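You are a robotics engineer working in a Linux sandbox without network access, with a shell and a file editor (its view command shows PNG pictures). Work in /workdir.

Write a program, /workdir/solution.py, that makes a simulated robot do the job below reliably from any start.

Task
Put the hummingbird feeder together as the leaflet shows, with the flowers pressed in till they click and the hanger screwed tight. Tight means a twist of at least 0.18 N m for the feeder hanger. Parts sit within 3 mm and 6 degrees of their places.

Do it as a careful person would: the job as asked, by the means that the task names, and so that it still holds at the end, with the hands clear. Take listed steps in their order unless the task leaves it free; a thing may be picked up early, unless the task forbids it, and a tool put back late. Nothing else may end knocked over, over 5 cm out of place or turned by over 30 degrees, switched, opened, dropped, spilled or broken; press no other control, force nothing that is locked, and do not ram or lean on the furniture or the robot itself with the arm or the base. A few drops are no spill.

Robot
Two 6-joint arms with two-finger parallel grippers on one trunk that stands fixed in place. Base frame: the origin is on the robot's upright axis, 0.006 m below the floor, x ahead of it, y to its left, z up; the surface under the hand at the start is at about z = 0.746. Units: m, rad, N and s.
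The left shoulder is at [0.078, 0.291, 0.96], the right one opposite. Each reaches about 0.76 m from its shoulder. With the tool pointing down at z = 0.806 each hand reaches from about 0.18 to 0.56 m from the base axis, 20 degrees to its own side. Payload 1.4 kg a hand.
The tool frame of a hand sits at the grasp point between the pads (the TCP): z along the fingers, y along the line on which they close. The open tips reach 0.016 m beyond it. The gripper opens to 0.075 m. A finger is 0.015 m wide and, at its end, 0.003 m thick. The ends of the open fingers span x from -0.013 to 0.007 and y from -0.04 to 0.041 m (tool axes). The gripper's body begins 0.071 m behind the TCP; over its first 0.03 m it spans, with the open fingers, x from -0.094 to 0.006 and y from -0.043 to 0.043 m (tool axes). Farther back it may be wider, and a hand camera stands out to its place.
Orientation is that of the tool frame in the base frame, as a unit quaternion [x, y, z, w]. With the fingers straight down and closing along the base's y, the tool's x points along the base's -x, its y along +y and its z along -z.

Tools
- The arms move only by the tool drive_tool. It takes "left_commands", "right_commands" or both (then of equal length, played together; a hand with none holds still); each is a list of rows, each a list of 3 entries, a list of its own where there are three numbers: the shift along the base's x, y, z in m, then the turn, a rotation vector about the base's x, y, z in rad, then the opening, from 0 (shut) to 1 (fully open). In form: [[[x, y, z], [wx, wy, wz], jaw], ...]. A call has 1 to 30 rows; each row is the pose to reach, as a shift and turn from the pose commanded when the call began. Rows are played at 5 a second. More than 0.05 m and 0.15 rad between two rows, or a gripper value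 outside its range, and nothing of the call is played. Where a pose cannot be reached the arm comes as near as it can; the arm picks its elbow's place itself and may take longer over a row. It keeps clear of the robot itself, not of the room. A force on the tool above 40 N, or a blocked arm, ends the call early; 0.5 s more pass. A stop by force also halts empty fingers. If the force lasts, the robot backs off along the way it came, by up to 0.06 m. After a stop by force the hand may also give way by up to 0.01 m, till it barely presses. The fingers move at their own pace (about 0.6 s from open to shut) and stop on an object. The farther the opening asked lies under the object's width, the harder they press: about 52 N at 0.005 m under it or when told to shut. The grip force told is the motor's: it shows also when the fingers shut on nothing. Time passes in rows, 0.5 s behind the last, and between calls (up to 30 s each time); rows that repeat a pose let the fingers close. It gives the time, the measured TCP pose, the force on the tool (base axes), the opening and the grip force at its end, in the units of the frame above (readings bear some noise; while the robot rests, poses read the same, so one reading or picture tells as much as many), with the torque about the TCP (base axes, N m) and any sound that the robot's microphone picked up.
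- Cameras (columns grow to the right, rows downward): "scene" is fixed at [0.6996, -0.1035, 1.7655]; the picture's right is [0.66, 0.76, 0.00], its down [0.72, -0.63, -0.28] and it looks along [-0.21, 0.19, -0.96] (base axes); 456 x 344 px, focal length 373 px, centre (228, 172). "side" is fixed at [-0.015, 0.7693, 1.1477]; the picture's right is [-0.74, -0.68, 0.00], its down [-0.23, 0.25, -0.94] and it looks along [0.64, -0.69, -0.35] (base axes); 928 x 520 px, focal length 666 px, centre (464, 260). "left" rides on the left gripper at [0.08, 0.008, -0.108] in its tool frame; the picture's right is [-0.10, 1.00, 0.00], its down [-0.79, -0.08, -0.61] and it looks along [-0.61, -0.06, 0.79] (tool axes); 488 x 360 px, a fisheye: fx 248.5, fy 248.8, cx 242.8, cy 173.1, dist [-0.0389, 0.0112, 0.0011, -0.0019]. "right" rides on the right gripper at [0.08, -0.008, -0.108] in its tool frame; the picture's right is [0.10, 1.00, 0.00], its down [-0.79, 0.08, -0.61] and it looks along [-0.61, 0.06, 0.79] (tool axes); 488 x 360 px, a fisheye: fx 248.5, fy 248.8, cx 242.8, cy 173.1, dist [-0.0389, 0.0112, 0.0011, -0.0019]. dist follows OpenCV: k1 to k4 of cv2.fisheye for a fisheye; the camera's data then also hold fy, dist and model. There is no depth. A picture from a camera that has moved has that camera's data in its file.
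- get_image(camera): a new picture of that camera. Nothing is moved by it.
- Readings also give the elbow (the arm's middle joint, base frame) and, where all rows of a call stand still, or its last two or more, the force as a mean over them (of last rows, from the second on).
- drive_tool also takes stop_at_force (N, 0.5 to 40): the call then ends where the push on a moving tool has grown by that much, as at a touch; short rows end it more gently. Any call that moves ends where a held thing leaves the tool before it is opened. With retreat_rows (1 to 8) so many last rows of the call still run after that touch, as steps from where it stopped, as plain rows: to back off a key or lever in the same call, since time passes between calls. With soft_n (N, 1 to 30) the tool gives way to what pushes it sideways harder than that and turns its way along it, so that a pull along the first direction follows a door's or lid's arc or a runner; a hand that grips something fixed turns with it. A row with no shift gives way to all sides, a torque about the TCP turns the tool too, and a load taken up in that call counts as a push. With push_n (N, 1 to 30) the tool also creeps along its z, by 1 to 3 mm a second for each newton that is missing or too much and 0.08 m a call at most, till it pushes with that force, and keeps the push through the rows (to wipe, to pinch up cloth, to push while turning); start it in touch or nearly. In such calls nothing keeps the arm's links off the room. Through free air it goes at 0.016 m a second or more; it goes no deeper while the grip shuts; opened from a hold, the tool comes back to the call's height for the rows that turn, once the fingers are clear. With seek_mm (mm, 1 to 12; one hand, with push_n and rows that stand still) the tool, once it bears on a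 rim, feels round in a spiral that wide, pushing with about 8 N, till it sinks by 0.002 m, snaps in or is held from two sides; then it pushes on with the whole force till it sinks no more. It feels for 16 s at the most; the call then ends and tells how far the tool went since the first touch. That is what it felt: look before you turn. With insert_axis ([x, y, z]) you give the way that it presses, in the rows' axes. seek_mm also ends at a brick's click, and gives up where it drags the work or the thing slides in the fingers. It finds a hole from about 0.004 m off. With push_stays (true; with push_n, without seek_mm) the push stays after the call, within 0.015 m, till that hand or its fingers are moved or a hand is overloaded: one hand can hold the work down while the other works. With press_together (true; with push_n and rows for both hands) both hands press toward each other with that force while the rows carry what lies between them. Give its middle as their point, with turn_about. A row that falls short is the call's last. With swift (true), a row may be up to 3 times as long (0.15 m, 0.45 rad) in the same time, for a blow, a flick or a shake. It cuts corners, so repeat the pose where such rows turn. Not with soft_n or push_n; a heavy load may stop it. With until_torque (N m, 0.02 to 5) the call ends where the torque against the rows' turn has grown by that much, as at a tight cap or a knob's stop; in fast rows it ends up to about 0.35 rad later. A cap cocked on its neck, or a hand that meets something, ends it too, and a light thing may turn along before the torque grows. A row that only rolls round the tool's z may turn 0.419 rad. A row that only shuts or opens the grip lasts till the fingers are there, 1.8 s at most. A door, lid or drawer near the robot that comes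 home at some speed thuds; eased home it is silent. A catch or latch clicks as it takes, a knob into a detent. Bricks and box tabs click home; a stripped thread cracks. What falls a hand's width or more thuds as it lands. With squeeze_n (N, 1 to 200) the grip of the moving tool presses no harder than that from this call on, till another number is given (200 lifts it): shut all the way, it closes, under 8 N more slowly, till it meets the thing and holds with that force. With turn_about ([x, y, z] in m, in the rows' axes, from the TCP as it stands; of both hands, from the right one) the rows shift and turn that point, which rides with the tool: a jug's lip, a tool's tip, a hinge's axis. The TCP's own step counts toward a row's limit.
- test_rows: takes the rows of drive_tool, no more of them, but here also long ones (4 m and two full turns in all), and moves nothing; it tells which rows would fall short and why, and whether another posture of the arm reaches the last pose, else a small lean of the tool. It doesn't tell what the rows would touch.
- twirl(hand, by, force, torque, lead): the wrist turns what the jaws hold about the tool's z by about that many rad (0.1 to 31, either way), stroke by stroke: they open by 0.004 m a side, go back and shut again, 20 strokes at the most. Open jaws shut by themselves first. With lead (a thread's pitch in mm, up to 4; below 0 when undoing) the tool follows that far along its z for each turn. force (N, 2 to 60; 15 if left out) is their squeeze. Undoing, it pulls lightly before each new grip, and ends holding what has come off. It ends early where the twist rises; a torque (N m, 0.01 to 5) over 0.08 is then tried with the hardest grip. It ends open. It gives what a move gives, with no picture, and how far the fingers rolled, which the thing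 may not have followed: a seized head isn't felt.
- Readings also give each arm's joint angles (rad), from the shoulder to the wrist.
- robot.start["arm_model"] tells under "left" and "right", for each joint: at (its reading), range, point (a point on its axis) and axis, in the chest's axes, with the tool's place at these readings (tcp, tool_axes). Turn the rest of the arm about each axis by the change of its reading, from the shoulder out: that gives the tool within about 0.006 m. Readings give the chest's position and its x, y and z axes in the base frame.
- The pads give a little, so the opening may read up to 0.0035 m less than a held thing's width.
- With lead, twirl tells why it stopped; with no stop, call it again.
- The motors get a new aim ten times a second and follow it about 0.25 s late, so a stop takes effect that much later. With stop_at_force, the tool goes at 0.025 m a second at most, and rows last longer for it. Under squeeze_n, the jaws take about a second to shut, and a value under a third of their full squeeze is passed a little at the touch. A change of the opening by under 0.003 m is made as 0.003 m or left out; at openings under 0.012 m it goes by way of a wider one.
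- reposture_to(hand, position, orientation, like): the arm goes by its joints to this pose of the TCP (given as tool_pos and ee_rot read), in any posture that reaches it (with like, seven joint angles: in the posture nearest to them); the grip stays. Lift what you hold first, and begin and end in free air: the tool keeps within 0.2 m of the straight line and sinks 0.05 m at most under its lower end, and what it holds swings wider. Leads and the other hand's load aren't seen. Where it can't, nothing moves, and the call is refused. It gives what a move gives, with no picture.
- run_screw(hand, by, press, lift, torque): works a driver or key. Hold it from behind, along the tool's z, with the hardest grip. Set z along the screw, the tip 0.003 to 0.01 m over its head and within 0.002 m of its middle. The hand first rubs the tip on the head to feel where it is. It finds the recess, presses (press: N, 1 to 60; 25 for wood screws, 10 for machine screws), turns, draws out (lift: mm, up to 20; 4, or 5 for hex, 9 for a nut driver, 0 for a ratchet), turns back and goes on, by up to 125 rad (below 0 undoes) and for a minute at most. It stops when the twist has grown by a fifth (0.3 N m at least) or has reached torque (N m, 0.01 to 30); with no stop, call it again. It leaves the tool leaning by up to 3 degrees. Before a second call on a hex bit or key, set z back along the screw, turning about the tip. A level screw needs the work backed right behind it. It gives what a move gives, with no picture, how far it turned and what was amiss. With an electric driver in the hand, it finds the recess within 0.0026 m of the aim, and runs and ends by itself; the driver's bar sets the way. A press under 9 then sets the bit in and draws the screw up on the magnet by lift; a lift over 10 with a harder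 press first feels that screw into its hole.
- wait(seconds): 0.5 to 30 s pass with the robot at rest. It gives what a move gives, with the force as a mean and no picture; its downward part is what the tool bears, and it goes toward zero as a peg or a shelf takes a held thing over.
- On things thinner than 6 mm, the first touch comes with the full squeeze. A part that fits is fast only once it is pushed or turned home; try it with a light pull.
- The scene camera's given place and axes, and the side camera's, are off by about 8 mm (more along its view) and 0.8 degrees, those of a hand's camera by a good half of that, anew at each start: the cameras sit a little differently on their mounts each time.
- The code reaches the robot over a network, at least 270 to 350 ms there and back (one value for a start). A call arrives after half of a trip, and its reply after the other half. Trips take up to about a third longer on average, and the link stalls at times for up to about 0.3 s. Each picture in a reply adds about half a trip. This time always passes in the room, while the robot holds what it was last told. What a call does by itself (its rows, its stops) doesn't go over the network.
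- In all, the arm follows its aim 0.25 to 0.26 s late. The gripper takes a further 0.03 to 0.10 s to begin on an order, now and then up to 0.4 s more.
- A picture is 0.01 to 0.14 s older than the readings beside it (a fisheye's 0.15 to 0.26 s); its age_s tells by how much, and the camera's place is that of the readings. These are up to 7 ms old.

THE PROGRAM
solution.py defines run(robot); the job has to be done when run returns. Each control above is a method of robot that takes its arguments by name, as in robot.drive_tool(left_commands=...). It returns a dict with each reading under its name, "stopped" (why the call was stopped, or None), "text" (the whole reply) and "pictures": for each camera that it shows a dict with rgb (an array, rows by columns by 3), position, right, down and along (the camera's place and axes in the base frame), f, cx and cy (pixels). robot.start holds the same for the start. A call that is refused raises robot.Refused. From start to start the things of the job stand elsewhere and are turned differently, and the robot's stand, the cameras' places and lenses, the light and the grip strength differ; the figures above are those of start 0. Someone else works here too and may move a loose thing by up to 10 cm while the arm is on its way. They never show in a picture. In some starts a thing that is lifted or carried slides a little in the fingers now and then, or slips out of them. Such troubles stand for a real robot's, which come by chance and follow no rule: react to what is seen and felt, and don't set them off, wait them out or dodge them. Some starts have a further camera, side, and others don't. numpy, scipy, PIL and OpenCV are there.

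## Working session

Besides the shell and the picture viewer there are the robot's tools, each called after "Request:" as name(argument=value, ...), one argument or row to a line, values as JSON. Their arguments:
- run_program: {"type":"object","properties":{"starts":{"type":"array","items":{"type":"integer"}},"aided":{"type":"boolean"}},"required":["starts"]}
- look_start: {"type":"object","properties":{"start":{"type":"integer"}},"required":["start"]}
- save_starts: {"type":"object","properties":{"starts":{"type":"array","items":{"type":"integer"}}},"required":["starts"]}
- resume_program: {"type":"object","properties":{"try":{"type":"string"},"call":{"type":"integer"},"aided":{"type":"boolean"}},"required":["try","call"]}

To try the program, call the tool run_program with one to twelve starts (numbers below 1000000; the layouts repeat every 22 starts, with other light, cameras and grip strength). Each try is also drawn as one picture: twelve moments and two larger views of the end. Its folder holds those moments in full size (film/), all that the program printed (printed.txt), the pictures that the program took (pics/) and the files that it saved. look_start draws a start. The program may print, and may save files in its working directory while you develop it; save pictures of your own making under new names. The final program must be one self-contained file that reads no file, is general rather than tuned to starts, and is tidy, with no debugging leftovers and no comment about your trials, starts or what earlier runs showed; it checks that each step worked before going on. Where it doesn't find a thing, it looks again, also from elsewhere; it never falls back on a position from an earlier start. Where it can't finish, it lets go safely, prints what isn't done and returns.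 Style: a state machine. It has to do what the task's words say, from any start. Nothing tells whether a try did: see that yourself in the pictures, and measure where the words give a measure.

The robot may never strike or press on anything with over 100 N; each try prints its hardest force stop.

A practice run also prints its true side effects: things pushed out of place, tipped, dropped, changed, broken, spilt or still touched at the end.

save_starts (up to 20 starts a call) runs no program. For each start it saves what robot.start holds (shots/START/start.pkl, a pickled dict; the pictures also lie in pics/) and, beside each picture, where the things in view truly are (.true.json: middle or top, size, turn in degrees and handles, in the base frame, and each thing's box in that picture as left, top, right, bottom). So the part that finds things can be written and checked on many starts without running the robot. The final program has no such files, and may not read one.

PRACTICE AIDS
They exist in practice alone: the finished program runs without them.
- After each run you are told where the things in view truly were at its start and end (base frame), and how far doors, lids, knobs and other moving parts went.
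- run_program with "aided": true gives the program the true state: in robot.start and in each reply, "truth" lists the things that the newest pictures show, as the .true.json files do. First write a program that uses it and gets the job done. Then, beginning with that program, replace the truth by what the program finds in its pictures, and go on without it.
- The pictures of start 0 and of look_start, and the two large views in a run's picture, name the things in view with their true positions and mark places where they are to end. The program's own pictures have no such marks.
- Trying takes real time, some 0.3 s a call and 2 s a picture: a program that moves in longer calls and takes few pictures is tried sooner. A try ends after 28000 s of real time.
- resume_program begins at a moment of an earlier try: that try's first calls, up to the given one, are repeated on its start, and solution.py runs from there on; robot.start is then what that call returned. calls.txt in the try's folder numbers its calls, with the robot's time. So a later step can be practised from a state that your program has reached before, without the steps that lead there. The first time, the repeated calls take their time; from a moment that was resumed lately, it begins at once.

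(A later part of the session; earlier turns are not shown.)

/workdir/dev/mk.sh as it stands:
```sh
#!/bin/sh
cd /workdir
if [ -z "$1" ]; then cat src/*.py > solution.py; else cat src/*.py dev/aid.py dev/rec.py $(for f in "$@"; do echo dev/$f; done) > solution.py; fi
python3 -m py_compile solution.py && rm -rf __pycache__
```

```bash
cd /workdir && sed -n 291,540p src/i_job.py
```

```text
        def tool():
            if self.drop:
                return self.drop.tool
            at = self.plumb(hold)
            return moved(at, EZ * (world.table - apply(at, part.shape.points)[:, 2].min())) @ inv(part.local)

        self.travel(arm, moved(tool(), EZ * 0.035))
        self.watch()
        if Relief(world, part, 0).clearance(tool()[None], self.load_points(arm))[0] < -6 * MM:
            raise Setback("the place to set down is taken")
        self.glide(arm, moved(tool(), EZ * 6 * MM))
        self.glide(arm, moved(tool(), -EZ * 0.5 * MM), 0.003, free=False)
        world.attach(part, None)
        self.open(arm, hold.opening)
        self.rise(arm, HOVER)
        at = world.pose(part)
        rest = min(part.shape.rests, key=lambda rest: abs(rest - tilt_of(at)))
        foot = apply(at, part.shape.points)
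        righted = turned(at, unit(cross(EZ, at[:3, 2])) * (rest - tilt_of(at)), foot[foot[:, 2].argmin()])
        world.put_down(part, righted, 4)
        if not self.scout(arm.name).support(part) and part in world.parts:
            self.view(world.middle(part), self.arms)
        return State.CHOOSE

    # -- putting the feeder together -----------------------------------------
    def insert(self):
        world, part, arm, hold = self.world, self.part, self.arm, self.goal
        seat = min(world.seats(part.shape), key=lambda seat: norm(apply(world.pose(seat[0]), seat[1]) - hold.point))
        if part.shape is COVER:          # a port over a spoke, as in the leaflet
            spin = inv(world.pose(self.dish)) @ self.plumb(hold)
            hold = hold._replace(yaw=hold.yaw - wrap(np.arctan2(spin[1, 0], spin[0, 0]), 18 * DEG))

        def tool(height):
            place = apply(world.pose(seat[0]), seat[1]) + EZ * height * MM
            return pose(place, self.plumb(hold)[:3, :3]) @ inv(part.local)

        def sinks_to(height):
            self.glide(arm, tool(height), 0.003 if height else 0.008, push=1.5, free=False)
            return step_to(tool(height), arm.tool)[2] < 2.5 * MM

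        top, *depths = DESCENTS[part.shape]
        self.travel(arm, tool(top + 22))
        scout = self.watch()
        if not any(scout.support(thing) for thing in world.parts if thing is self.dish or thing.rides_on(self.dish)):
            self.lose(self.dish)
            raise Setback("the feeder is not where it was")
        if norm((tool(0)[:3, 3] - hold.tool[:3, 3])[:2]) > 0.02:
            return State.CARRY
        self.sounds.clear()
        for _ in range(6):
            for _ in range(3):
                self.settle(arm, tool(top), 0.8 * MM)
                self.look(arm, part, self.dish)
                if norm(step_to(arm.tool, tool(top))[:2]) < 1.2 * MM:
                    break
            if all(map(sinks_to, depths)):
                break
            self.jostled(1.5, 1.5)
            world.loosen(part, spread_of([0.5] * 3, [1, 4, 1], arm.tool[:3, :3]))
            self.glide(arm, moved(arm.tool, EZ * step_to(arm.tool, tool(top))[2]))
        else:
            raise Setback(f"the {part.shape.name} does not go in")
        self.jostled(2, 2)
        if part.shape is HANGER:
            self.screwed, self.screw_push = 0.0, 9.0
            return State.SCREW
        self.bear_down(arm, 0)
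        world.put_in(part, seat, 1.5)
        self.open(arm, hold.opening)
        self.rise(arm, 0.025 if part.shape is FLOWER else HOVER)
        return State.VERIFY

    def seated(self, part, fits):
        """Whether the part has been seen in its place on the feeder."""
        height = SEATS[part.shape] + (PORTS[0, 2] if part.shape is FLOWER else 0)
        return (part in fits and fits[part].good and tilt_of(part.local) < 5 * DEG
                and abs(part.local[2, 3] - height) < (4 if part.shape is HANGER and not part.done else 2.5) * MM)

    def verify(self):
        world, part = self.world, self.part
        fits = self.look(self.arm, self.dish)
        for swing in (0, 0.8):
            if not self.seated(part, fits):
                scout = self.view(world.middle(part), self.arms, 0.17, swing)
                fits = scout.fits if scout else fits
        if not self.seated(part, fits):
            self.lose(part)
            raise Setback(f"the {part.shape.name} is not in its place")
        part.done = part.shape in (COVER, GUARD)
        return {FLOWER: State.PRESS, HANGER: State.SCREW}.get(part.shape, State.CHOOSE)

    def clicked(self):
        return "snap" in " ".join(self.sounds).split("pop")[-1]

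    def press(self):
        world, flower = self.world, self.part
        holds = Planner(world, flower).holds(world.pose(flower), pitches=np.arange(15, 46, 5) * DEG)
        if not holds:
            raise Setback("no way to press the flower")
        hold = min(holds, key=lambda hold: hold.cost + hold.pitch + norm(step_to(hold.arm.tool, hold.tool) * [9, 9, 9, 1, 1, 1]))
        arm = self.arm = hold.arm

        def tool(height):            # the edge of the shut fingertips over the flower's middle
            top = apply(world.pose(flower), EZ * FLOWER.height) + EZ * height
            return pose(top, hold.tool[:3, :3]) @ pose(np.array([-6, 0, -16]) * MM)

        self.servos[arm].opening = 0.0
        self.travel(arm, tool(0.022))
        self.settle(arm, tool(8 * MM), 1.5 * MM)
        self.glide(arm, tool(0), 0.003, push=3, free=False)
        for push in (7, 11, 15, 20, 25, 29):
            self.bear_down(arm, push)
            if self.clicked():
                break
        self.bear_down(arm, 0)
        self.servos[arm].opening = 0.0
        self.rise(arm, 0.03)
        self.open(arm, 60 * MM)
        self.jostled(3, 4)
        world.loosen(flower, spread_of([0.3, 0.3, 1], [1, 1, 3]))
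        flower.presses += 1
        if not self.seated(flower, self.look(arm, self.dish)):
            return State.VERIFY
        if not self.clicked() and flower.presses < 3:
            raise Setback("the flower has not clicked")
        flower.done = True
        return State.CHOOSE

    def screw(self):
        world, hanger = self.world, self.part
        arm = self.arm = hanger.holder if self.holding else min(
            self.arms, key=lambda arm: arm.kinematics.distance(world.middle(self.dish)) - 0.1 * (arm is self.arm))
        bearing, seat = arm.kinematics.bearing(world.middle(self.dish)), (self.dish, EZ * SEATS[HANGER])

        def tool(angle):
            proud = max(3 * MM - self.screwed / (2 * np.pi) * MM, 0)
            point = apply(world.pose(self.dish), seat[1] + EZ * (proud + GRIPS[HANGER].height))
            return Hold(point, bearing + angle * DEG, 0.0, 0.0, GRIPS[HANGER]).tool

        def turn(start, end, push, offset=np.eye(4)):
            angles = np.linspace(start, end, int(abs(end - start) / 7) + 2)[1:]
            path = [arm.kinematics.solve(arm.reading_for(tool(angle) @ offset))[0] for angle in angles]
            self.follow(arm, path + path[-1:], push, free=False)

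        if not self.holding:
            self.servos[arm].opening = 44 * MM
            if norm(step_to(arm.tool, tool(90)) * [1, 1, 1, 0.05, 0.05, 0.05]) > 0.015:
                self.travel(arm, moved(tool(90), EZ * 0.08))
                self.look(arm, self.dish)
            self.settle(arm, tool(90), 1.5 * MM)
            self.shut(arm, FULL_SQUEEZE)
            self.drop = None
            if not self.grips(HANGER):
                raise Setback("the fingers missed the hanger")
        grip = inv(arm.tool) @ world.pose(hanger)
        offset = pose(-apply(grip, EZ * GRIPS[HANGER].height) * [1, 0, 0])
        world.put_in(hanger, seat, 1.5)

        # The push keeps the dish from turning along, so it has to grow with the twist.
        angle, twist = 90, 0.0
        self.bear_down(arm, self.screw_push)
        while angle > -90 and twist < TIGHT:
            step = min(60 if self.screw_push < 20 else 15, angle + 90)
            turn(angle, angle - step, self.screw_push, offset)
            angle, self.screwed, twist = angle - step, self.screwed + step * DEG, arm.moment[2]
            if twist > 0.07:
                twist = np.mean([self.call("wait", seconds=0.5)[arm.name + "_moment"][2] for _ in range(3)])
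            if TIGHT > twist > 0.07 or self.screwed > 9 * np.pi:
                self.screw_push = min(max(self.screw_push + 2, 24), 34)
                self.bear_down(arm, self.screw_push)
        if twist >= TIGHT:
            turn(angle, angle + 2, self.screw_push, offset)
        self.bear_down(arm, 0)
        self.open(arm, 44 * MM)
        self.jostled(4, 10)
        for part in (part for part in world.parts if part is self.dish or part.rides_on(self.dish)):
            part.spin_known &= self.screw_push < 20
        if twist >= TIGHT:
            hanger.done = True
            self.rise(arm, 0.09)
            return State.CHOOSE
        if self.screwed > 16 * np.pi:
            self.screwed, self.screw_push = 0.0, 9.0
            raise Setback("the hanger does not come tight")
        turn(angle, 90, 0)
        self.look(arm, self.dish)
        return State.SCREW

    def check(self):
        world = self.world
        unseen = [part for part in world.parts if part.done]
        for swing in (0, 0.9, -0.9):
            scout = self.view(world.middle(self.dish), self.arms, 0.22, swing) if unseen else None
            unseen = [part for part in unseen if not (scout and self.seated(part, scout.fits))]
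        for part in unseen:
            part.done = False
        if unseen:
            raise Setback("not seen in place: " + ", ".join(part.shape.name for part in unseen))
        for arm in self.arms:
            self.park(arm)
        print("The feeder is put together.")
        return State.DONE

    # -- when things go wrong ------------------------------------------------
    def recover(self):
        world, part, arm = self.world, self.part, self.arm
        if part is None:
            return State.SEARCH if world.footprints else State.SURVEY
        part.failures += 1
        self.bear_down(arm, 0)
        if self.holding and self.grips(part.shape):
            self.rise(arm, 0.03)
            self.park(arm)
            self.scout("scene")
            return State.SET_DOWN if self.drop else State.CARRY
        if self.holding:
            if part is self.dish:
                world.put_down(part, DISH.resting(world.middle(part), world.table, 0, rotvec(world.pose(part))[2]), 10)
            self.lose(part)
        self.open(arm, max(arm.width + 10 * MM, 30 * MM))
        if arm.tool[2, 3] < world.table + 0.15:
            self.rise(arm, HOVER)
        if part in world.parts:
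            scout = self.view(world.middle(part), self.arms, swing=0.5 * (-1)**part.failures)
            if scout and part.holder is None and not scout.support(part):
                self.lose(part)
        return State.SEARCH

    def give_up(self):
        """Lowers what is held till it rests on something, lets go and clears the hands."""
        arm = self.arm
        try:
            if self.holding:
                gap = Relief(self.world, margin=0).clearance(arm.tool[None], self.load_points(arm))[0]
                self.glide(arm, moved(arm.tool, -EZ * gap), free=False)
            self.open(arm, arm.width + 15 * MM)
            self.rise(arm, HOVER)
            self.park(arm)
        except Setback as setback:
            print(f"give_up: {setback}")
        print("Not done: " + ", ".join(shape.name for shape in self.unfinished()))
        return State.DONE


def run(robot):
    Job(robot).run()
```

```bash
cd /workdir && dev/mk.sh trace.py && cat dev/fake.py dev/replay.py dev/show.py dev/lib.py dev/common.py; ls; ls runs* 2>/dev/null | tail -20
```

```text
"""Dry run of solution.py against an ideal arm with stale pictures (catches programming errors)."""
from common import *
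import sys
from scipy.spatial.transform import Rotation
ns={}; exec(compile(open('/workdir/solution.py').read(),'/workdir/solution.py','exec'),ns)
class Fake:
    replay=True
    class Refused(Exception): pass
    def __init__(s,n):
        s.start=load(n); s.start['truth']=truth(n); s.st={k:v for k,v in s.start.items() if k not in('pictures','arm_model')}; s.st['stopped']=None
        s.K={h:ns['Kinematics'](s.start,h) for h in('left','right')}; s.T0={h:s.T(h) for h in s.K}
    def T(s,h): return ns['pose'](s.st[h+'_tool_pos'],Rotation.from_quat(s.st[h+'_ee_rot']).as_matrix())
    def drive_tool(s,**k):
        for h in s.K:
            rows=k.get(h+'_commands')
            if not rows: continue
            assert len(rows)<=30; T0=s.T(h); P=T0
            for a,b,j in rows:
                T=ns['moved'](T0,np.r_[a,b]); d=ns['step_to'](P,T); P=T
                assert np.linalg.norm(d[:3])<=.05 and np.linalg.norm(d[3:])<=.15,d
            q,room=s.K[h].solve(T)
            if room<-.02: print('UNREACHABLE',room)
            s.st.update({h+'_tool_pos':T[:3,3],h+'_ee_rot':Rotation.from_matrix(T[:3,:3]).as_quat(),h+'_grip_width':j*.075 or .023,h+'_joint angles':np.insert(q,2,0)})
        return dict(s.st)
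    def wait(s,**k): return dict(s.st)
    twirl=wait
    def get_image(s,camera):
        p=dict(s.start['pictures'][camera])
        if camera in s.K:
            D=s.T(camera)@ns['inv'](s.T0[camera]); p['position']=ns['apply'](D,p['position']); p['rgb']=p['rgb']*0+100
            for k in('right','down','along'): p[k]=D[:3,:3]@p[k]
        return dict(pictures={camera:p},truth=s.start['truth'])
if len(sys.argv)>2: ns['World'].see=lambda s,p:{q:type('F',(),dict(good=True,share=0)) for q in s.parts}
ns['run'](Fake(int(sys.argv[1])))
"""replay.py RUN [solution]: runs a program against a recorded log (tolerant of differing drive counts)."""
import os
os.environ['OMP_NUM_THREADS']='1';os.environ['OPENBLAS_NUM_THREADS']='1'
from common import *
import sys
class End(BaseException): pass
class Replay:
    replay=True
    class Refused(Exception): pass
    def __init__(s,L,ns,upto=10**9):
        s.L=L; s.i=0; s.start=L[0][2]; s.last=dict(s.start,stopped=None); s.ns=ns; s.upto=upto; s.W=None
        init=ns['World'].__init__
        def hook(w,st): init(w,st); s.W=s.W or w
        ns['World'].__init__=hook
    def step(s):
        s.i+=1
        if s.i>=min(len(s.L),s.upto+1): raise End()
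        return s.L[s.i]
    def get_image(s,camera):
        while True:
            n,k,r=s.step()
            if n=='get_image':
                if k['camera']==camera: return r
            elif not isinstance(r,str): s.W.read(r); s.last=r
    def drive_tool(s,**k):
        if s.i+1>=len(s.L) or s.L[s.i+1][0]!='get_image':
            r=s.step()[2]
            if isinstance(r,str): raise s.Refused(r)
            s.last=r
        return s.last
    wait=drive_tool
def program(path):
    ns={}; exec(compile(open(path).read(),path,'exec'),ns); return ns
def play(run,ns,upto=10**9):
    R=Replay(getlog(run),ns,upto); ns['RP']=R
    try: ns['run'](R)
    except End: pass
    return R
if __name__=='__main__':
    play(sys.argv[1],program(sys.argv[3] if len(sys.argv)>3 else '/workdir/solution.py'),int(sys.argv[2]) if len(sys.argv)>2 else 10**9)
from common import *
import sys
L=getlog(sys.argv[1]); cols=int(sys.argv[2]); scale=float(sys.argv[3]); ims=[];lab=[]
for a in sys.argv[4:]:
    if '-' in a: ns=[(n,) for n in range(int(a.split('-')[0]),min(int(a.split('-')[1])+1,len(L)))]
    else: ns=[tuple(map(int,a.split(',')))]
    for n in ns:
        if L[n[0]][0]!='get_image': continue
        c=L[n[0]][1]['camera']; im=L[n[0]][2]['pictures'][c]['rgb']
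        if len(n)>1: _,x,y,r=n; im=im[max(y-r,0):y+r,max(x-r,0):x+r]
        elif c=='side': im=cv2.resize(im,(488,273),interpolation=cv2.INTER_AREA)
        ims.append(im); lab.append(f'{n[0]} {c}')
sheet(ims,cols,scale=scale,labels=lab)
import os
os.environ['OMP_NUM_THREADS']='1';os.environ['OPENBLAS_NUM_THREADS']='1'
from common import *
for f in sorted(glob.glob('/workdir/src/*.py')): exec(compile(open(f).read(),f,'exec'))
exec(open('/workdir/dev/aid.py').read())
import pickle, json, glob, numpy as np, cv2, os
def load(s): return pickle.load(open(f'/workdir/shots/{s}/start.pkl','rb'))
def truth(s):
    out={}
    for f in glob.glob(f'/workdir/shots/{s}/pics/*.true.json'):
        for t in json.load(open(f))['things']:
            out[(t['name'],tuple(t['centre']))]=t
    return sorted(out.values(),key=lambda t:t['name'])
def sheet(ims,cols,name='/workdir/dev/a.png',scale=1,labels=None):
    ims=[cv2.resize(np.ascontiguousarray(i[...,::-1]),None,fx=scale,fy=scale,interpolation=cv2.INTER_CUBIC if scale>=1 else cv2.INTER_AREA) for i in ims]
    H=max(i.shape[0] for i in ims);W=max(i.shape[1] for i in ims)
    ims=[cv2.copyMakeBorder(i,0,H-i.shape[0],0,W-i.shape[1],0) for i in ims]
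    for k,i in enumerate(ims): cv2.putText(i,str(labels[k] if labels else k),(3,14),0,0.5,(255,255,0),1)
    while len(ims)%cols: ims.append(ims[0]*0)
    cv2.imwrite(name,np.vstack([np.hstack(ims[i:i+cols]) for i in range(0,len(ims),cols)]))
def rundir(n): return sorted(glob.glob(f'/workdir/runs/{n:03d}_*') if isinstance(n,int) else glob.glob(f'/workdir/runs/{n}*'))[0]
def getlog(n): return pickle.load(open(rundir(n)+'/log.pkl','rb'))
np.set_printoptions(precision=4,suppress=True,linewidth=170)
dev
pics
runs
shots
solution.py
src
start0
006_start16
006_start8
007_start1
007_start16
007_start8
008_start0
008_start1
008_start2
008_start3
009_start1
009_start14
009_start21
009_start6
010_start1
010_start16
010_start21
011_start16
011_start2
011_start20
011_start6
```

Request:
run_program(
  starts=[1,8,11,14],
  aided=true,
)

```text
start 1: the program ran to its end; ended at 1581 s after 917 calls; force stops 0; side effects: hf moat is still touched; picture: runs/012_start1/film.png
truly, at the start (base frame, m): feeder dish middle [0.477, 0.077, 0.772], turned -88.0 degrees; feeder cover middle [0.49, 0.303, 0.747], turned -60.0 degrees; ant guard middle [0.425, -0.314, 0.74], turned -163.0 degrees; feeder flower middle [0.697, -0.206, 0.743], turned -32.0 degrees; feeder flower middle [0.57, -0.054, 0.743], turned -128.0 degrees; feeder flower middle [0.645, -0.03, 0.743], turned 26.0 degrees; feeder flower middle [0.65, -0.097, 0.743], turned 143.0 degrees; feeder flower middle [0.384, -0.239, 0.743], turned -129.0 degrees; feeder hanger middle [0.405, -0.104, 0.741], turned -45.0 degrees
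truly, at the end (base frame, m): feeder dish middle [0.328, 0.036, 0.772], turned -127.0 degrees; feeder cover middle [0.328, 0.036, 0.77], turned -125.0 degrees; ant guard middle [0.328, 0.036, 0.793], turned -131.0 degrees; feeder flower middle [0.285, 0.049, 0.766], turned -10.0 degrees; feeder flower middle [0.302, -0.001, 0.766], turned -133.0 degrees; feeder flower middle [0.371, 0.051, 0.766], turned 17.0 degrees; feeder flower middle [0.327, 0.081, 0.766], turned 112.0 degrees; feeder flower middle [0.355, 0.0, 0.766], turned -41.0 degrees; feeder hanger middle [0.328, 0.036, 0.838], turned -51.0 degrees
grasp: stopped in row 7 (right hand): the held thing left the tool; the commanded pose is now the measured one
insert: the flower does not go in
insert: stopped in row 7 (right hand): the held thing left the tool; the commanded pose is now the measured one
insert: the flower does not go in
set_down: stopped in row 7 (right hand): the held thing left the tool; the commanded pose is now the measured one
check: not seen in place: flower, flower, flower, flower, flower
verify: the flower is not in its place
verify: the flower is not in its place
verify: the flower is not in its place
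verify: the flower is not in its place
verify: the flower is not in its place
grasp: the fingers missed the dish
recover: the fingers do not open
recover: the fingers do not open
recover: the fingers do not open
recover: the fingers do not open
recover: the fingers do not open
recover: the fingers do not open
recover: the fingers do not open
recover: the fingers do not open
recover: the fingers do not open
recover: the fingers do not open
recover: the fingers do not open
recover: the fingers do not open
recover: the fingers do not open
give_up: the fingers do not open
Not done: flower

start 8: the program ran to its end; ended at 1242 s after 726 calls; force stops 0; side effects: none; picture: runs/012_start8/film.png
truly, at the start (base frame, m): feeder dish middle [0.469, -0.039, 0.772], turned 60.0 degrees; feeder cover middle [0.534, 0.217, 0.747], turned -106.0 degrees; ant guard middle [0.52, -0.228, 0.74], turned -26.0 degrees; feeder flower middle [0.452, -0.383, 0.743], turned -19.0 degrees; feeder flower middle [0.577, -0.358, 0.743], turned -104.0 degrees; feeder flower middle [0.603, -0.233, 0.743], turned 158.0 degrees; feeder flower middle [0.686, -0.284, 0.743], turned -123.0 degrees; feeder flower middle [0.692, -0.177, 0.743], turned -32.0 degrees; feeder hanger middle [0.554, -0.428, 0.741], turned 169.0 degrees
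truly, at the end (base frame, m): feeder dish middle [0.344, -0.05, 0.772], turned 74.0 degrees; feeder cover middle [0.343, -0.049, 0.77], turned -149.0 degrees; ant guard middle [0.52, -0.228, 0.74], turned -26.0 degrees; feeder flower middle [0.36, -0.008, 0.767], turned 110.0 degrees; feeder flower middle [0.309, -0.02, 0.767], turned -149.0 degrees; feeder flower middle [0.189, -0.162, 0.741], turned -158.0 degrees; feeder flower middle [0.388, -0.053, 0.767], turned -112.0 degrees; feeder flower middle [0.353, -0.093, 0.767], turned 14.0 degrees; feeder hanger middle [0.554, -0.428, 0.741], turned 169.0 degrees
insert: the flower does not go in
insert: the flower does not go in
recover: stopped in row 18 (right hand): the held thing left the tool; the commanded pose is now the measured one
insert: the flower does not go in
insert: the flower does not go in
insert: the flower does not go in
insert: the flower does not go in
insert: stopped in row 8 (right hand): the held thing left the tool; the commanded pose is now the measured one
grasp: stopped in row 1 (right hand): the held thing left the tool; the commanded pose is now the measured one
grasp: stopped in row 1 (right hand): the held thing left the tool; the commanded pose is now the measured one
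approach: no way to take up the flower
search: the next part is nowhere to be seen
search: the next part is nowhere to be seen
search: the next part is nowhere to be seen
search: the next part is nowhere to be seen
search: the next part is nowhere to be seen
search: the next part is nowhere to be seen
search: the next part is nowhere to be seen
search: the next part is nowhere to be seen
search: the next part is nowhere to be seen
search: the next part is nowhere to be seen
search: the next part is nowhere to be seen
search: the next part is nowhere to be seen
search: the next part is nowhere to be seen
search: the next part is nowhere to be seen
Not done: flower, ant guard, hanger

start 11: the program ran to its end; ended at 1667 s after 996 calls; force stops 0; side effects: none; picture: runs/012_start11/film.png
truly, at the start (base frame, m): feeder dish middle [0.486, 0.085, 0.773], turned -35.0 degrees; feeder cover middle [0.387, 0.342, 0.748], turned 4.0 degrees; ant guard middle [0.596, -0.156, 0.741], turned -139.0 degrees; feeder flower middle [0.379, -0.096, 0.744], turned 47.0 degrees; feeder flower middle [0.607, -0.233, 0.744], turned -19.0 degrees; feeder flower middle [0.38, -0.403, 0.744], turned -6.0 degrees; feeder flower middle [0.282, -0.193, 0.744], turned -131.0 degrees; feeder flower middle [0.536, -0.289, 0.744], turned 36.0 degrees; feeder hanger middle [0.5, -0.12, 0.742], turned -167.0 degrees
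truly, at the end (base frame, m): feeder dish middle [0.37, -0.385, 0.773], turned -122.0 degrees; feeder cover middle [0.37, -0.384, 0.771], turned -122.0 degrees; ant guard middle [0.596, -0.156, 0.741], turned -139.0 degrees; feeder flower middle [0.312, -0.434, 0.762], turned -36.0 degrees; feeder flower middle [0.607, -0.233, 0.744], turned -19.0 degrees; feeder flower middle [0.412, -0.367, 0.768], turned -2.0 degrees; feeder flower middle [0.326, -0.373, 0.768], turned 158.0 degrees; feeder flower middle [0.536, -0.289, 0.744], turned 36.0 degrees; feeder hanger middle [0.5, -0.12, 0.742], turned -167.0 degrees
insert: the flower does not go in
insert: the flower does not go in
insert: the flower does not go in
insert: the flower does not go in
insert: the flower does not go in
insert: the flower does not go in
insert: the flower does not go in
insert: the flower does not go in
insert: the flower does not go in
insert: the flower does not go in
insert: the flower does not go in
insert: the flower does not go in
insert: the flower does not go in
insert: the flower does not go in
verify: the flower is not in its place
set_down: the place to set down is taken
set_down: the place to set down is taken
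set_down: the place to set down is taken
set_down: the place to set down is taken
set_down: the place to set down is taken
set_down: the place to set down is taken
set_down: the place to set down is taken
set_down: the place to set down is taken
set_down: the place to set down is taken
set_down: the place to set down is taken
Not done: flower, ant guard, hanger

start 14: the program ran to its end; ended at 240 s after 123 calls; force stops 0; side effects: none; picture: runs/012_start14/film.png
truly, at the start (base frame, m): feeder dish middle [0.421, 0.16, 0.775], turned -107.0 degrees; feeder cover middle [0.558, 0.37, 0.75], turned -74.0 degrees; ant guard middle [0.59, 0.0, 0.742], turned 169.0 degrees; feeder flower middle [0.329, -0.178, 0.746], turned 128.0 degrees; feeder flower middle [0.516, -0.157, 0.746], turned -64.0 degrees; feeder flower middle [0.421, -0.151, 0.746], turned 31.0 degrees; feeder flower middle [0.348, -0.118, 0.746], turned -50.0 degrees; feeder flower middle [0.547, -0.213, 0.746], turned 85.0 degrees; feeder hanger middle [0.345, -0.03, 0.743], turned -67.0 degrees
truly, at the end (base frame, m): feeder dish middle [0.423, 0.159, 0.775], turned -105.0 degrees; feeder cover middle [0.384, 0.305, 0.761], turned -71.0 degrees; ant guard middle [0.59, 0.0, 0.742], turned 169.0 degrees; feeder flower middle [0.329, -0.178, 0.746], turned 128.0 degrees; feeder flower middle [0.516, -0.157, 0.746], turned -64.0 degrees; feeder flower middle [0.421, -0.151, 0.746], turned 31.0 degrees; feeder flower middle [0.348, -0.118, 0.746], turned -50.0 degrees; feeder flower middle [0.547, -0.213, 0.746], turned 85.0 degrees; feeder hanger middle [0.345, -0.03, 0.743], turned -67.0 degrees
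insert: the feeder is not where it was
insert: the feeder is not where it was
insert: the feeder is not where it was
insert: the feeder is not where it was
insert: the feeder is not where it was
insert: the feeder is not where it was
recover: stopped in row 7 (left hand): the held thing left the tool; the commanded pose is now the measured one
search: the next part is nowhere to be seen
search: the next part is nowhere to be seen
search: the next part is nowhere to be seen
search: the next part is nowhere to be seen
search: the next part is nowhere to be seen
search: the next part is nowhere to be seen
search: the next part is nowhere to be seen
search: the next part is nowhere to be seen
search: the next part is nowhere to be seen
search: the next part is nowhere to be seen
search: the next part is nowhere to be seen
search: the next part is nowhere to be seen
search: the next part is nowhere to be seen
search: the next part is nowhere to be seen
search: the next part is nowhere to be seen
search: the next part is nowhere to be seen
search: the next part is nowhere to be seen
search: the next part is nowhere to be seen
Not done: cover, flower, ant guard, hanger
```

```bash
cd /workdir && ls runs/012_start1 && cut -c1-200 runs/012_start1/o.txt | head -190
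```

```text
calls.txt
film
film.png
log.pkl
o.txt
pics
printed.txt
solution.py
0 == SURVEY  cpu 0 t 0
1    adopt? leaflet 0.81 [688. 109. 733.] 1
1    adopt? dish 0.95 [465.  78. 729.] 1
1    scout scene l:0.81/1/1.0 d:0.94/3/0.8 | dl -
4    adopt? rack 0.84 [ 464. -164.  733.] 0
4    adopt? cover 0.96 [480. 305. 733.] 0
4    scout scene l:0.79/2/1.0 d:0.94/1/1.0 r:0.84/0/1.0 c:0.96/1/1.0 | cdlr -
10    scout left l:0.72/3/0.2 d:0.88/5/1.0 c:0.93/2/1.0 r:0.65/4/1.0 | cdlr -
12    adopt? ant guard 0.63 [ 420. -316.  746.] 180
12    scout left l:0.65/9/0.6 d:0.81/3/1.0 c:0.97/3/0.3 r:0.78/0/0.2 a:0.64/0/0.6 | acdlr -
14    scout left l:0.81/3/0.7 d:0.87/4/0.5 c:0.88/3/1.0 | acdlr -
21    adopt? hanger 0.68 [426. -79. 746.] 102
21    adopt? flower 0.88 [ 379. -240.  729.] 0
21    scout right l:0.98/0/0.2 r:0.73/4/1.0 d:0.82/9/0.7 c:0.81/1/1.0 a:0.87/2/1.0 h:0.69/0/1.0 f:0.88/4/1.0 | acdfhlr -
23    adopt? flower 0.85 [568. -55. 728.] 0
23    scout right l:0.85/4/0.7 d:0.81/3/1.0 c:0.92/2/0.7 f:0.85/4/1.0 | acdffhlr -
25    scout right l:0.78/5/0.4 r:0.67/2/1.0 d:0.79/1/0.7 a:0.91/6/1.0 h:0.80/1/1.0 f:0.88/1/1.0 | acdffhlr -
25 == SEARCH  cpu 11 t 47
27    adopt? flower 0.86 [648. -98. 729.] 0
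27    adopt? flower 0.86 [ 697. -209.  729.] 0
27    adopt? flower 0.79 [637. -34. 736.] 74
27    scout right l:0.71/1/0.7 d:0.80/9/0.6 c:0.87/5/0.7 f:0.85/3/1.0 f:0.85/0/1.0 f:0.85/4/1.0 f:0.79/3/1.0 | acdfffffhlr -
27 == SEARCH  cpu 14 t 50
27     leaflet [702. 112. 862.] t0
27     dish [474.  77. 771.] t0 err [-2.7 -0.3 -1.2] T0
27     rack [ 473. -168.  737.] t0
27     cover [488. 303. 745.] t0 err [-1.9 -0.3 -1.6] T0
27     ant guard [ 423. -317.  738.] t180 err [-2.2 -2.6 -1.9] T0
27     hanger [ 402. -104.  739.] t102 err [-2.7  0.3 -1.7] T102
27     flower [ 382. -240.  742.] t0 err [-2.5 -0.9 -1.5] T0
27     flower [568. -54. 742.] t0 err [-2.4 -0.5 -1.5] T0
27     flower [648. -98. 742.] t0 err [-2.1 -1.3 -1.5] T0
27     flower [ 696. -209.  742.] t0 err [-0.9 -2.9 -1.5] T0
27     flower [647. -30. 739.] t73 err [ 2.3  0.5 -4.3] T0
27 == CHOOSE  cpu 14 t 50
28    scout scene l:0.80/3/1.0 r:0.82/1/0.7 d:0.94/1/0.7 c:0.96/0/1.0 | acdfffffhlr -
28 == APPROACH dish cpu 15 t 50
31    adopt? ant guard 0.63 [ 423. -317.  730.] 0
31    scout left l:0.64/3/0.6 d:0.78/1/0.8 r:0.71/2/1.0 c:0.95/6/0.2 a:0.66/0/1.0 h:0.71/2/1.0 f:0.28/2/1.0 f:0.56/1/0.7 | acdfffffhlr dish [474.  77. 770.] t0 err [-2.7 -0.1 -1.8] T0
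31    pick l [474.  77. 796.] y-30 p20 t0 r0 g20 c0.1 drop None
31 == GRASP dish cpu 15 t 66
33    look l:0.63/4/0.5 d:0.69/3/0.8 r:0.65/1/1.0 a:0.64/1/1.0 h:0.76/1/1.0 f:0.24/2/1.0 f:0.59/1/1.0 | dish [474.  77. 770.] t0 err [-2.8 -0.  -2.4] T0
35    look l:0.65/4/0.5 d:0.67/1/0.8 r:0.67/1/1.0 a:0.84/2/1.0 h:0.79/1/1.0 f:0.19/1/1.0 f:0.58/1/1.0 | dish [474.  77. 770.] t0 err [-2.8  0.1 -2.5] T0
36    shut 9.9 60.0
38    look l:0.63/4/0.5 d:0.67/1/0.8 r:0.66/1/1.0 c:0.95/4/0.2 a:0.73/1/1.0 h:0.78/0/1.0 f:0.63/2/0.5 f:0.13/0/0.3 f:0.62/0/1.0 | dish [470.  80. 794.] t2 err [-3.3 -0.1 -2.3] T1
38 == CARRY dish cpu 16 t 76
38    goal l [340.  60. 795.] y-45 p20 t0 r0 g20 c0.1
38 == SET_DOWN dish cpu 16 t 76
40    adopt? ant guard 0.62 [ 423. -318.  729.] 0
40    scout left l:0.77/3/0.8 d:0.64/0/0.8 a:0.62/0/0.9 h:0.71/0/0.6 f:0.64/1/0.7 | acdfffffhlr dish [339.  62. 802.] t0 err [-3.  -0.2 -2.5] T0
42    push 0 dev [-1.4  0.7  1.3] F [0.7 0.  0. ] M 0.0 []
45    scout left l:0.77/3/0.8 d:0.78/1/0.8 r:0.74/0/0.4 a:0.71/1/0.5 h:0.59/3/0.6 | acdfffffhlr dish [339.  61. 770.] t0 err [-3.2  0.2 -2.4] T0
45 == CHOOSE dish cpu 17 t 88
46    scout scene l:0.78/3/1.0 r:0.85/1/1.0 d:0.96/1/0.7 c:0.96/0/1.0 | acdfffffhlr dish [339.  61. 770.] t0 err [-3.1  0.3 -2.4] T0
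46 == APPROACH cover cpu 17 t 88
48    scout left l:0.85/2/0.3 c:0.83/4/1.0 | acdfffffhlr cover [487. 303. 744.] t0 err [-3.3 -0.2 -2.5] T0
48    pick l [486. 303. 753.] y0 p20 t-0 r0 g20 c0.1 drop None
48 == GRASP cover cpu 18 t 94
50    look l:0.85/1/0.3 c:0.85/12/0.9 | cover [487. 303. 745.] t0 err [-3.4 -0.3 -2.2] T0
53    look l:0.75/1/0.3 c:0.80/4/0.8 f:0.64/4/1.0 | cover [486. 303. 745.] t0 err [-3.7  0.  -1.9] T0
54    shut 31.2 26.3
56    look l:0.90/2/0.3 c:0.77/0/0.9 | cover [484. 304. 773.] t0 err [-4.  -0.5 -1.6] T1
56 == CARRY cover cpu 18 t 106
56    goal l [339.  61. 777.] y-45 p20 t0 r0 g20 c0.1
56 == INSERT cover cpu 18 t 106
58    adopt? ant guard 0.58 [ 423. -317.  730.] 0
58    scout left l:0.76/3/0.9 c:0.75/0/0.9 d:0.82/1/0.3 a:0.56/0/0.9 | acdfffffhlr cover [340.  63. 852.] t0 err [-3.4  0.4 -1.9] T0
60    look l:0.76/3/0.8 d:0.72/9/0.4 c:0.79/0/0.9 a:0.61/3/0.6 | cover [338.  61. 831.] t0 err [-4.5  0.2 -2.7] T0
61    push 1.5 dev [-3.   1.9 -3.9] F [-0.5  0.5 -0.4] M 0.02 []
62    push 1.5 dev [-1.7  1.1 -3.1] F [ 0.6 -0.2 -0.7] M -0.01 []
63    push 1.5 dev [-2.   0.9 -0.4] F [0.3 0.3 2.6] M -0.03 []
64    push 0 dev [-2.   0.7 -0.3] F [-0.7  0.3  3. ] M -0.03 []
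66 == VERIFY cover cpu 19 t 127
67    look l:0.78/4/0.7 d:0.78/3/0.7 c:0.84/1/0.9 r:0.59/0/0.5 h:0.53/0/0.5 | cover [337.  62. 768.] t0 err [-3.1  0.6 -2.3] T0
67 == CHOOSE cover cpu 19 t 127
68    scout scene l:0.79/4/1.0 r:0.86/1/1.0 d:0.95/0/0.6 c:0.84/0/0.6 | acdfffffhlr cover [337.  61. 768.] t0 err [-3.   0.4 -2.4] T0
68 == APPROACH flower cpu 19 t 127
71    scout right l:0.95/1/0.2 r:0.76/5/0.7 d:0.82/3/0.5 c:0.88/13/0.6 a:0.79/7/1.0 f:0.82/2/1.0 h:0.80/2/1.0 | acdfffffhlr flower [ 382. -240.  741.] t0 err [-2.3 -1.3 -1.8] T0
71    pick r [ 382. -241.  751.] y15 p20 t-0 r0 g20 c0.1 drop None
71 == GRASP flower cpu 20 t 136
73    look r:0.72/5/0.4 d:0.76/4/0.4 c:0.93/10/0.5 a:0.90/1/1.0 f:0.83/3/1.0 h:0.82/2/1.0 | flower [ 382. -240.  741.] t0 err [-2.3 -1.2 -1.6] T0
75    look r:0.71/6/0.3 d:0.72/1/0.4 c:0.94/2/0.4 a:0.84/1/1.0 f:0.83/2/1.0 h:0.85/2/1.0 f:0.62/8/0.9 | flower [ 382. -240.  741.] t0 err [-2.2 -1.1 -1.7] T0
76    shut 22.5 29.9
77 !! SETBACK grasp stopped in row 7 (right hand): the held thing left the tool; the commanded pose is now the measured one
77 == RECOVER flower cpu 20 t 149
78    push 0 dev [-0.1  0.  -0. ] F [0.15 0.   0.07] M -0.01 []
80 == SEARCH flower cpu 20 t 155
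82    adopt? flower 0.73 [ 380. -251.  735.] 73
82    scout right r:0.78/4/0.6 d:0.85/1/0.5 c:0.85/1/0.5 a:0.84/5/1.0 h:0.82/1/1.0 f:0.74/1/1.0 | acdfffffhlr -
82 == SEARCH flower cpu 21 t 156
82     leaflet [701. 114. 862.] t0
82     dish [336.  62. 770.] t0 err [-3.9 -0.2 -1.7] T0
82     rack [ 473. -168.  737.] t0
82     ant guard [ 423. -317.  738.] t180 err [-2.  -2.6 -1.8] T0
82     hanger [ 402. -104.  739.] t102 err [-3.3 -0.3 -1.7] T102
82     flower [567. -54. 741.] t0 err [-2.6  0.4 -1.7] T0
82     flower [648. -97. 742.] t0 err [-2.5  0.  -1.5] T0
82     flower [ 697. -207.  741.] t0 err [-0.2 -1.2 -1.7] T0
82     flower [647. -28. 738.] t73 err [ 2.   1.9 -4.5] T0
82     flower [ 386. -261.  739.] t73 err [-1.5 -1.7 -2.4] T72
82 == CHOOSE flower cpu 21 t 156
83    scout scene l:0.78/3/1.0 r:0.75/1/0.8 d:0.94/0/1.0 c:0.92/1/1.0 | acdfffffhlr -
83 == APPROACH flower cpu 22 t 156
85    adopt? flower 0.64 [ 378. -251.  735.] 73
85    scout right r:0.78/6/0.8 a:0.83/3/1.0 f:0.61/1/1.0 h:0.74/4/0.9 f:0.76/10/0.8 f:0.75/1/0.4 f:0.71/6/1.0 | acdfffffhlr flower [ 384. -260.  739.] t73 err [-2.7 -1.3 -2.1] T72
85    pick r [ 390. -269.  742.] y-59 p-25 t-73 r0 g20 c0.8 drop None
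85 == GRASP flower cpu 24 t 164
87    look r:0.78/3/0.9 a:0.76/2/0.9 f:0.71/3/1.0 h:0.84/2/0.5 f:0.74/1/0.5 | flower [ 384. -260.  739.] t72 err [-2.7 -1.4 -2.1] T72
89    look r:0.75/3/0.8 a:0.46/2/0.8 f:0.66/2/1.0 h:0.82/2/0.2 | flower [ 384. -260.  739.] t72 err [-2.6 -1.4 -2.1] T72
90    shut 22.2 28.5
92    look r:0.74/1/0.9 a:0.92/3/0.4 f:0.73/2/1.0 h:0.83/1/0.7 f:0.67/3/1.0 | flower [ 384. -260.  768.] t71 err [-3.5 -0.7 -1.5] T72
92 == CARRY flower cpu 25 t 176
92    goal r [510. 120. 751.] y75 p50 t-0 r0 g20 c1.0
92 == SET_DOWN flower cpu 26 t 176
94    scout right l:0.68/2/0.5 d:0.89/3/0.2 c:0.75/6/0.2 f:0.77/3/1.0 | acdfffffhlr flower [510. 119. 777.] t0 err [-3.8  1.3 -1.1] T0
96    push 0 dev [ 0.8 -0.1  0.8] F [ 1.   0.5 -0.9] M -0.01 []
99    scout right l:0.67/2/0.5 d:0.90/2/0.2 c:0.75/8/0.2 f:0.91/6/1.0 | acdfffffhlr flower [511. 120. 741.] t0 err [-4.   0.8 -1.6] T0
99 == CHOOSE flower cpu 27 t 194
100    scout scene l:0.79/3/1.0 r:0.82/0/1.0 d:0.89/0/0.5 c:0.88/0/0.5 | acdfffffhlr flower [511. 120. 741.] t0 err [-4.   0.9 -1.6] T0
100 == APPROACH flower cpu 27 t 194
103    scout left l:0.75/1/0.4 d:0.76/5/0.2 r:0.71/0/1.0 f:0.84/1/1.0 h:0.86/1/0.5 f:0.73/4/1.0 f:0.60/1/0.5 | acdfffffhlr flower [511. 120. 742.] t0 err [-3.7  1.2 -1.5] T0
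103    pick l [511. 120. 751.] y-15 p20 t-0 r0 g20 c0.1 drop None
103 == GRASP flower cpu 28 t 207
105    look l:0.67/1/0.2 d:0.67/9/0.2 r:0.75/0/0.8 f:0.84/1/1.0 h:0.88/1/0.4 f:0.79/1/1.0 f:0.61/1/0.5 | flower [512. 120. 742.] t0 err [-3.5  1.3 -1.5] T0
110    look l:0.52/2/0.2 d:0.65/9/0.2 r:0.87/1/0.7 f:0.86/1/1.0 f:0.75/0/1.0 f:0.71/0/0.2 | flower [512. 120. 741.] t0 err [-3.5  1.3 -1.6] T0
111    shut 22.2 28.5
113    look l:0.68/3/0.2 d:0.70/7/0.2 r:0.68/0/0.9 f:0.83/5/1.0 h:0.82/2/0.4 f:0.70/1/1.0 f:0.58/1/1.0 | flower [511. 121. 768.] t1 err [-2.6  1.3 -2.1] T1
113 == CARRY flower cpu 29 t 222
113    goal l [374.  39. 775.] y-45 p20 t0 r0 g20 c0.1
113 == INSERT flower cpu 29 t 222
115    scout left l:0.80/3/0.7 d:0.85/3/0.5 c:0.84/4/0.7 r:0.88/1/0.2 f:0.72/0/1.0 a:0.69/4/1.0 h:0.80/2/0.7 f:0.25/1/1.0 | acdfffffhlr flower [373.  39. 801.] t1 err [-3.7 -0.4 -1.9] T1
117    look d:0.85/2/0.4 l:0.80/2/0.6 c:0.83/3/0.7 r:0.81/2/0.2 f:0.72/2/1.0 a:0.83/2/0.9 h:0.80/0/0.5 f:0.18/2/1.0 | flower [374.  40. 779.] t1 err [-3.5  0.  -2.6] T1
118    push 1.5 dev [-0.2  2.   4.9] F [-0.4  0.5  9. ] M 0.0 []
124    look d:0.84/1/0.5 l:0.81/2/0.6 c:0.88/1/0.7 r:0.77/2/0.2 f:0.69/0/1.0 a:0.92/1/1.0 h:0.83/1/0.5 f:0.22/5/1.0 | flower [375.  39. 781.] t0 err [-4.4 -0.8 -2.8] T0
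125    push 1.5 dev [-0.8  0.8 -3.6] F [ 1.1 -0.4  1. ] M -0.02 []
126    push 0 dev [-0.7  0.1 -3.3] F [-0.3  0.3  0. ] M 0.0 []
128 == VERIFY flower cpu 30 t 246
129    look l:0.81/2/0.6 d:0.86/0/0.5 c:0.84/14/0.6 r:0.67/1/0.4 f:0.87/2/0.8 a:0.94/0/0.4 h:0.73/1/0.5 f:0.04/1/0.4 | flower [373.  40. 766.] t0 err [-4.4  0.1 -1. ] T0
129 == PRESS flower cpu 30 t 246
132    push 3 dev [-0.6  1.9  0.5] F [0.3 0.  5.3] M 0.0 []
133    push 7 dev [-1.   3.  -1.1] F [-0.3  0.8  8. ] M 0.01 []
134    push 11 dev [-0.8  2.4 -1.5] F [ 0.1  1.5 11.9] M 0.02 ['snap']
135    push 0 dev [-0.2  1.8 -0.2] F [-0.4  0.9  1.6] M 0.03 ['snap']
138    look l:0.80/3/0.6 d:0.90/1/0.6 c:0.88/7/0.6 r:0.63/1/0.5 f:0.84/2/0.9 h:0.55/1/0.4 | flower [372.  41. 766.] t1 err [-4.5  0.9 -0.5] T0
138 == CHOOSE flower cpu 30 t 261
139    scout scene l:0.78/3/1.0 r:0.83/0/1.0 d:0.93/2/0.5 c:0.92/2/0.5 | acdfffffhlr flower [373.  41. 765.] t1 err [-4.3  0.6 -0.6] T0
139 == APPROACH flower cpu 31 t 261
142    scout right l:0.83/1/0.2 f:0.83/2/1.0 f:0.81/3/1.0 f:0.74/8/1.0 f:0.82/2/1.0 | acdfffffhlr flower [567. -54. 742.] t0 err [-3.3  0.4 -1.4] T0
142    pick r [567. -54. 752.] y30 p25 t0 r0 g20 c0.2 drop None
142 == GRASP flower cpu 31 t 272
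144    look f:0.86/0/1.0 f:0.81/0/1.0 f:0.57/5/0.7 f:0.80/3/1.0 | flower [567. -54. 742.] t0 err [-3.3  0.3 -1.4] T0
149    look f:0.82/2/1.0 f:0.82/4/1.0 f:0.51/5/0.7 f:0.75/2/1.0 | flower [567. -54. 742.] t0 err [-3.3  0.3 -1.4] T0
154    look f:0.87/0/1.0 f:0.84/0/1.0 f:0.53/2/0.8 f:0.81/0/1.0 | flower [567. -54. 742.] t0 err [-3.3  0.4 -1.4] T0
155    shut 22.2 28.9
157    look f:0.77/4/1.0 f:0.83/0/1.0 f:0.83/0/1.0 | flower [567. -54. 774.] t1 err [-3.   0.5 -1.2] T0
157 == CARRY flower cpu 32 t 293
157    goal r [324.  20. 775.] y45 p25 t-0 r0 g20 c0.2
157 == INSERT flower cpu 32 t 293
159    scout right l:0.79/2/0.5 d:0.73/15/0.8 r:0.76/10/0.4 c:0.83/2/0.7 f:0.69/1/1.0 h:0.72/3/1.0 f:0.74/2/0.5 f:0.59/1/1.0 | acdfffffhlr flower [326.  21. 804.] t0 err [-3.5  1.8 -1.8] T1
163    look l:0.79/1/0.6 d:0.69/4/0.8 r:0.77/6/0.4 c:0.80/2/0.7 f:0.69/1/1.0 h:0.75/1/1.0 f:0.59/1/0.2 f:0.71/1/1.0 f:0.26/1/1.0 | flower [325.  20. 782.] t0 err [-3.9  1.5 -1.4] T1
164    push 1.5 dev [-1.4 -0.4  4.6] F [-1.  -1.2  6.1] M 0.03 []
171    look l:0.77/1/0.6 d:0.71/1/0.8 r:0.82/8/0.4 c:0.82/12/0.7 f:0.74/0/1.0 h:0.73/1/1.0 f:0.74/2/0.2 f:0.73/0/1.0 f:0.28/1/1.0 | flower [326.  20. 782.] t0 err [-4.3  1.3 -1.1] T1
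174    look l:0.79/2/0.6 d:0.71/3/0.8 r:0.82/3/0.4 c:0.81/3/0.7 f:0.74/0/1.0 h:0.74/1/1.0 f:0.70/1/0.2 f:0.69/0/1.0 f:0.25/2/1.0 | flower [323.  19. 780.] t0 err [-4.2  1.4 -1.4] T1
176    look l:0.79/1/0.6 d:0.71/8/0.8 r:0.82/6/0.4 c:0.81/5/0.7 f:0.72/0/1.0 h:0.75/1/1.0 f:0.74/1/0.2 f:0.68/1/1.0 f:0.26/1/1.0 | flower [323.  20. 780.] t0 err [-4.8  0.5 -1. ] T1
177    push 1.5 dev [-2.  -1.1 -3.9] F [-1.3 -1.   1.2] M -0.02 []
178    push 0 dev [-0.6 -0.9 -2. ] F [-1.4 -0.6 -0.1] M -0.01 []
180 == VERIFY flower cpu 34 t 326
181    look l:0.83/1/0.5 d:0.75/2/0.8 r:0.80/6/0.4 c:0.80/5/0.7 f:0.78/2/0.8 h:0.75/2/1.0 f:0.85/1/0.5 f:0.69/1/1.0 f:0.29/1/1.0 | flower [322.  18. 766.] t1 err [-5.1  0.6 -0.7] T0
181 == PRESS flower cpu 34 t 326
184    push 3 dev [-2.7 -2.3 -0.4] F [0.2 0.8 3. ] M -0.02 []
185    push 7 dev [-3.  -3.  -2.1] F [ 0.1 -1.5  9.4] M 0.03 ['snap']
186    push 0 dev [-2.5 -2.1 -1. ] F [-1.  -0.8  2.5] M 0.03 ['snap']
189    look l:0.71/2/0.5 d:0.77/1/0.8 r:0.86/4/0.5 c:0.82/2/0.6 f:0.88/3/0.9 h:0.75/2/1.0 f:0.87/1/0.8 | flower [322.  18. 765.] t1 err [-5.2  0.5 -0.7] T0
189 == CHOOSE flower cpu 34 t 339
190    scout scene l:0.80/3/1.0 r:0.85/1/1.0 d:0.95/0/0.4 c:0.82/0/0.2 | acdfffffhlr flower [322.  18. 765.] t1 err [-5.1  0.5 -0.7] T0
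190 == APPROACH flower cpu 35 t 339
192    adopt? flower 0.87 [643. -29. 729.] 0
192    scout right l:0.66/1/0.5 f:0.80/0/1.0 f:0.88/3/1.0 f:0.79/1/1.0 | acdfffffhlr flower [647. -97. 742.] t0 err [-2.8 -0.3 -1.3] T0
192    pick r [647. -97. 752.] y15 p35 t0 r0 g20 c1.1 drop None
192 == GRASP flower cpu 37 t 344
194    look l:0.72/2/0.4 f:0.82/1/1.0 f:0.85/0/1.0 f:0.85/3/1.0 | flower [647. -97. 742.] t0 err [-2.8 -0.3 -1.3] T0
197    look l:0.72/2/0.4 f:0.80/1/1.0 f:0.85/0/1.0 f:0.85/2/1.0 | flower [647. -97. 742.] t0 err [-2.9 -0.3 -1.3] T0
198    shut 22.2 28.4
200    look l:0.69/2/0.4 f:0.74/5/1.0 f:0.86/2/1.0 f:0.87/1/1.0 | flower [646. -97. 768.] t2 err [-3.2 -0.2 -0.5] T1
200 == CARRY flower cpu 37 t 359
200    goal r [317. 103. 775.] y90 p35 t-0 r0 g20 c1.0
200 == INSERT flower cpu 37 t 359
202    scout right d:0.70/4/0.5 c:0.85/4/0.6 f:0.97/1/0.2 f:0.80/2/0.8 f:0.76/1/1.0 | acdfffffhlr flower [317. 104. 802.] t0 err [-5.4  1.9 -1.8] T2
205    look d:0.69/5/0.5 c:0.77/3/0.6 f:0.84/6/0.7 f:0.84/2/0.8 f:0.72/1/1.0 | flower [317. 104. 780.] t0 err [-5.4  2.9 -1.8] T2
207    look d:0.67/3/0.5 c:0.80/3/0.6 f:0.84/2/0.7 f:0.82/1/0.8 f:0.74/0/1.0 | flower [317. 103. 779.] t0 err [-5.   2.1 -1.9] T2
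```

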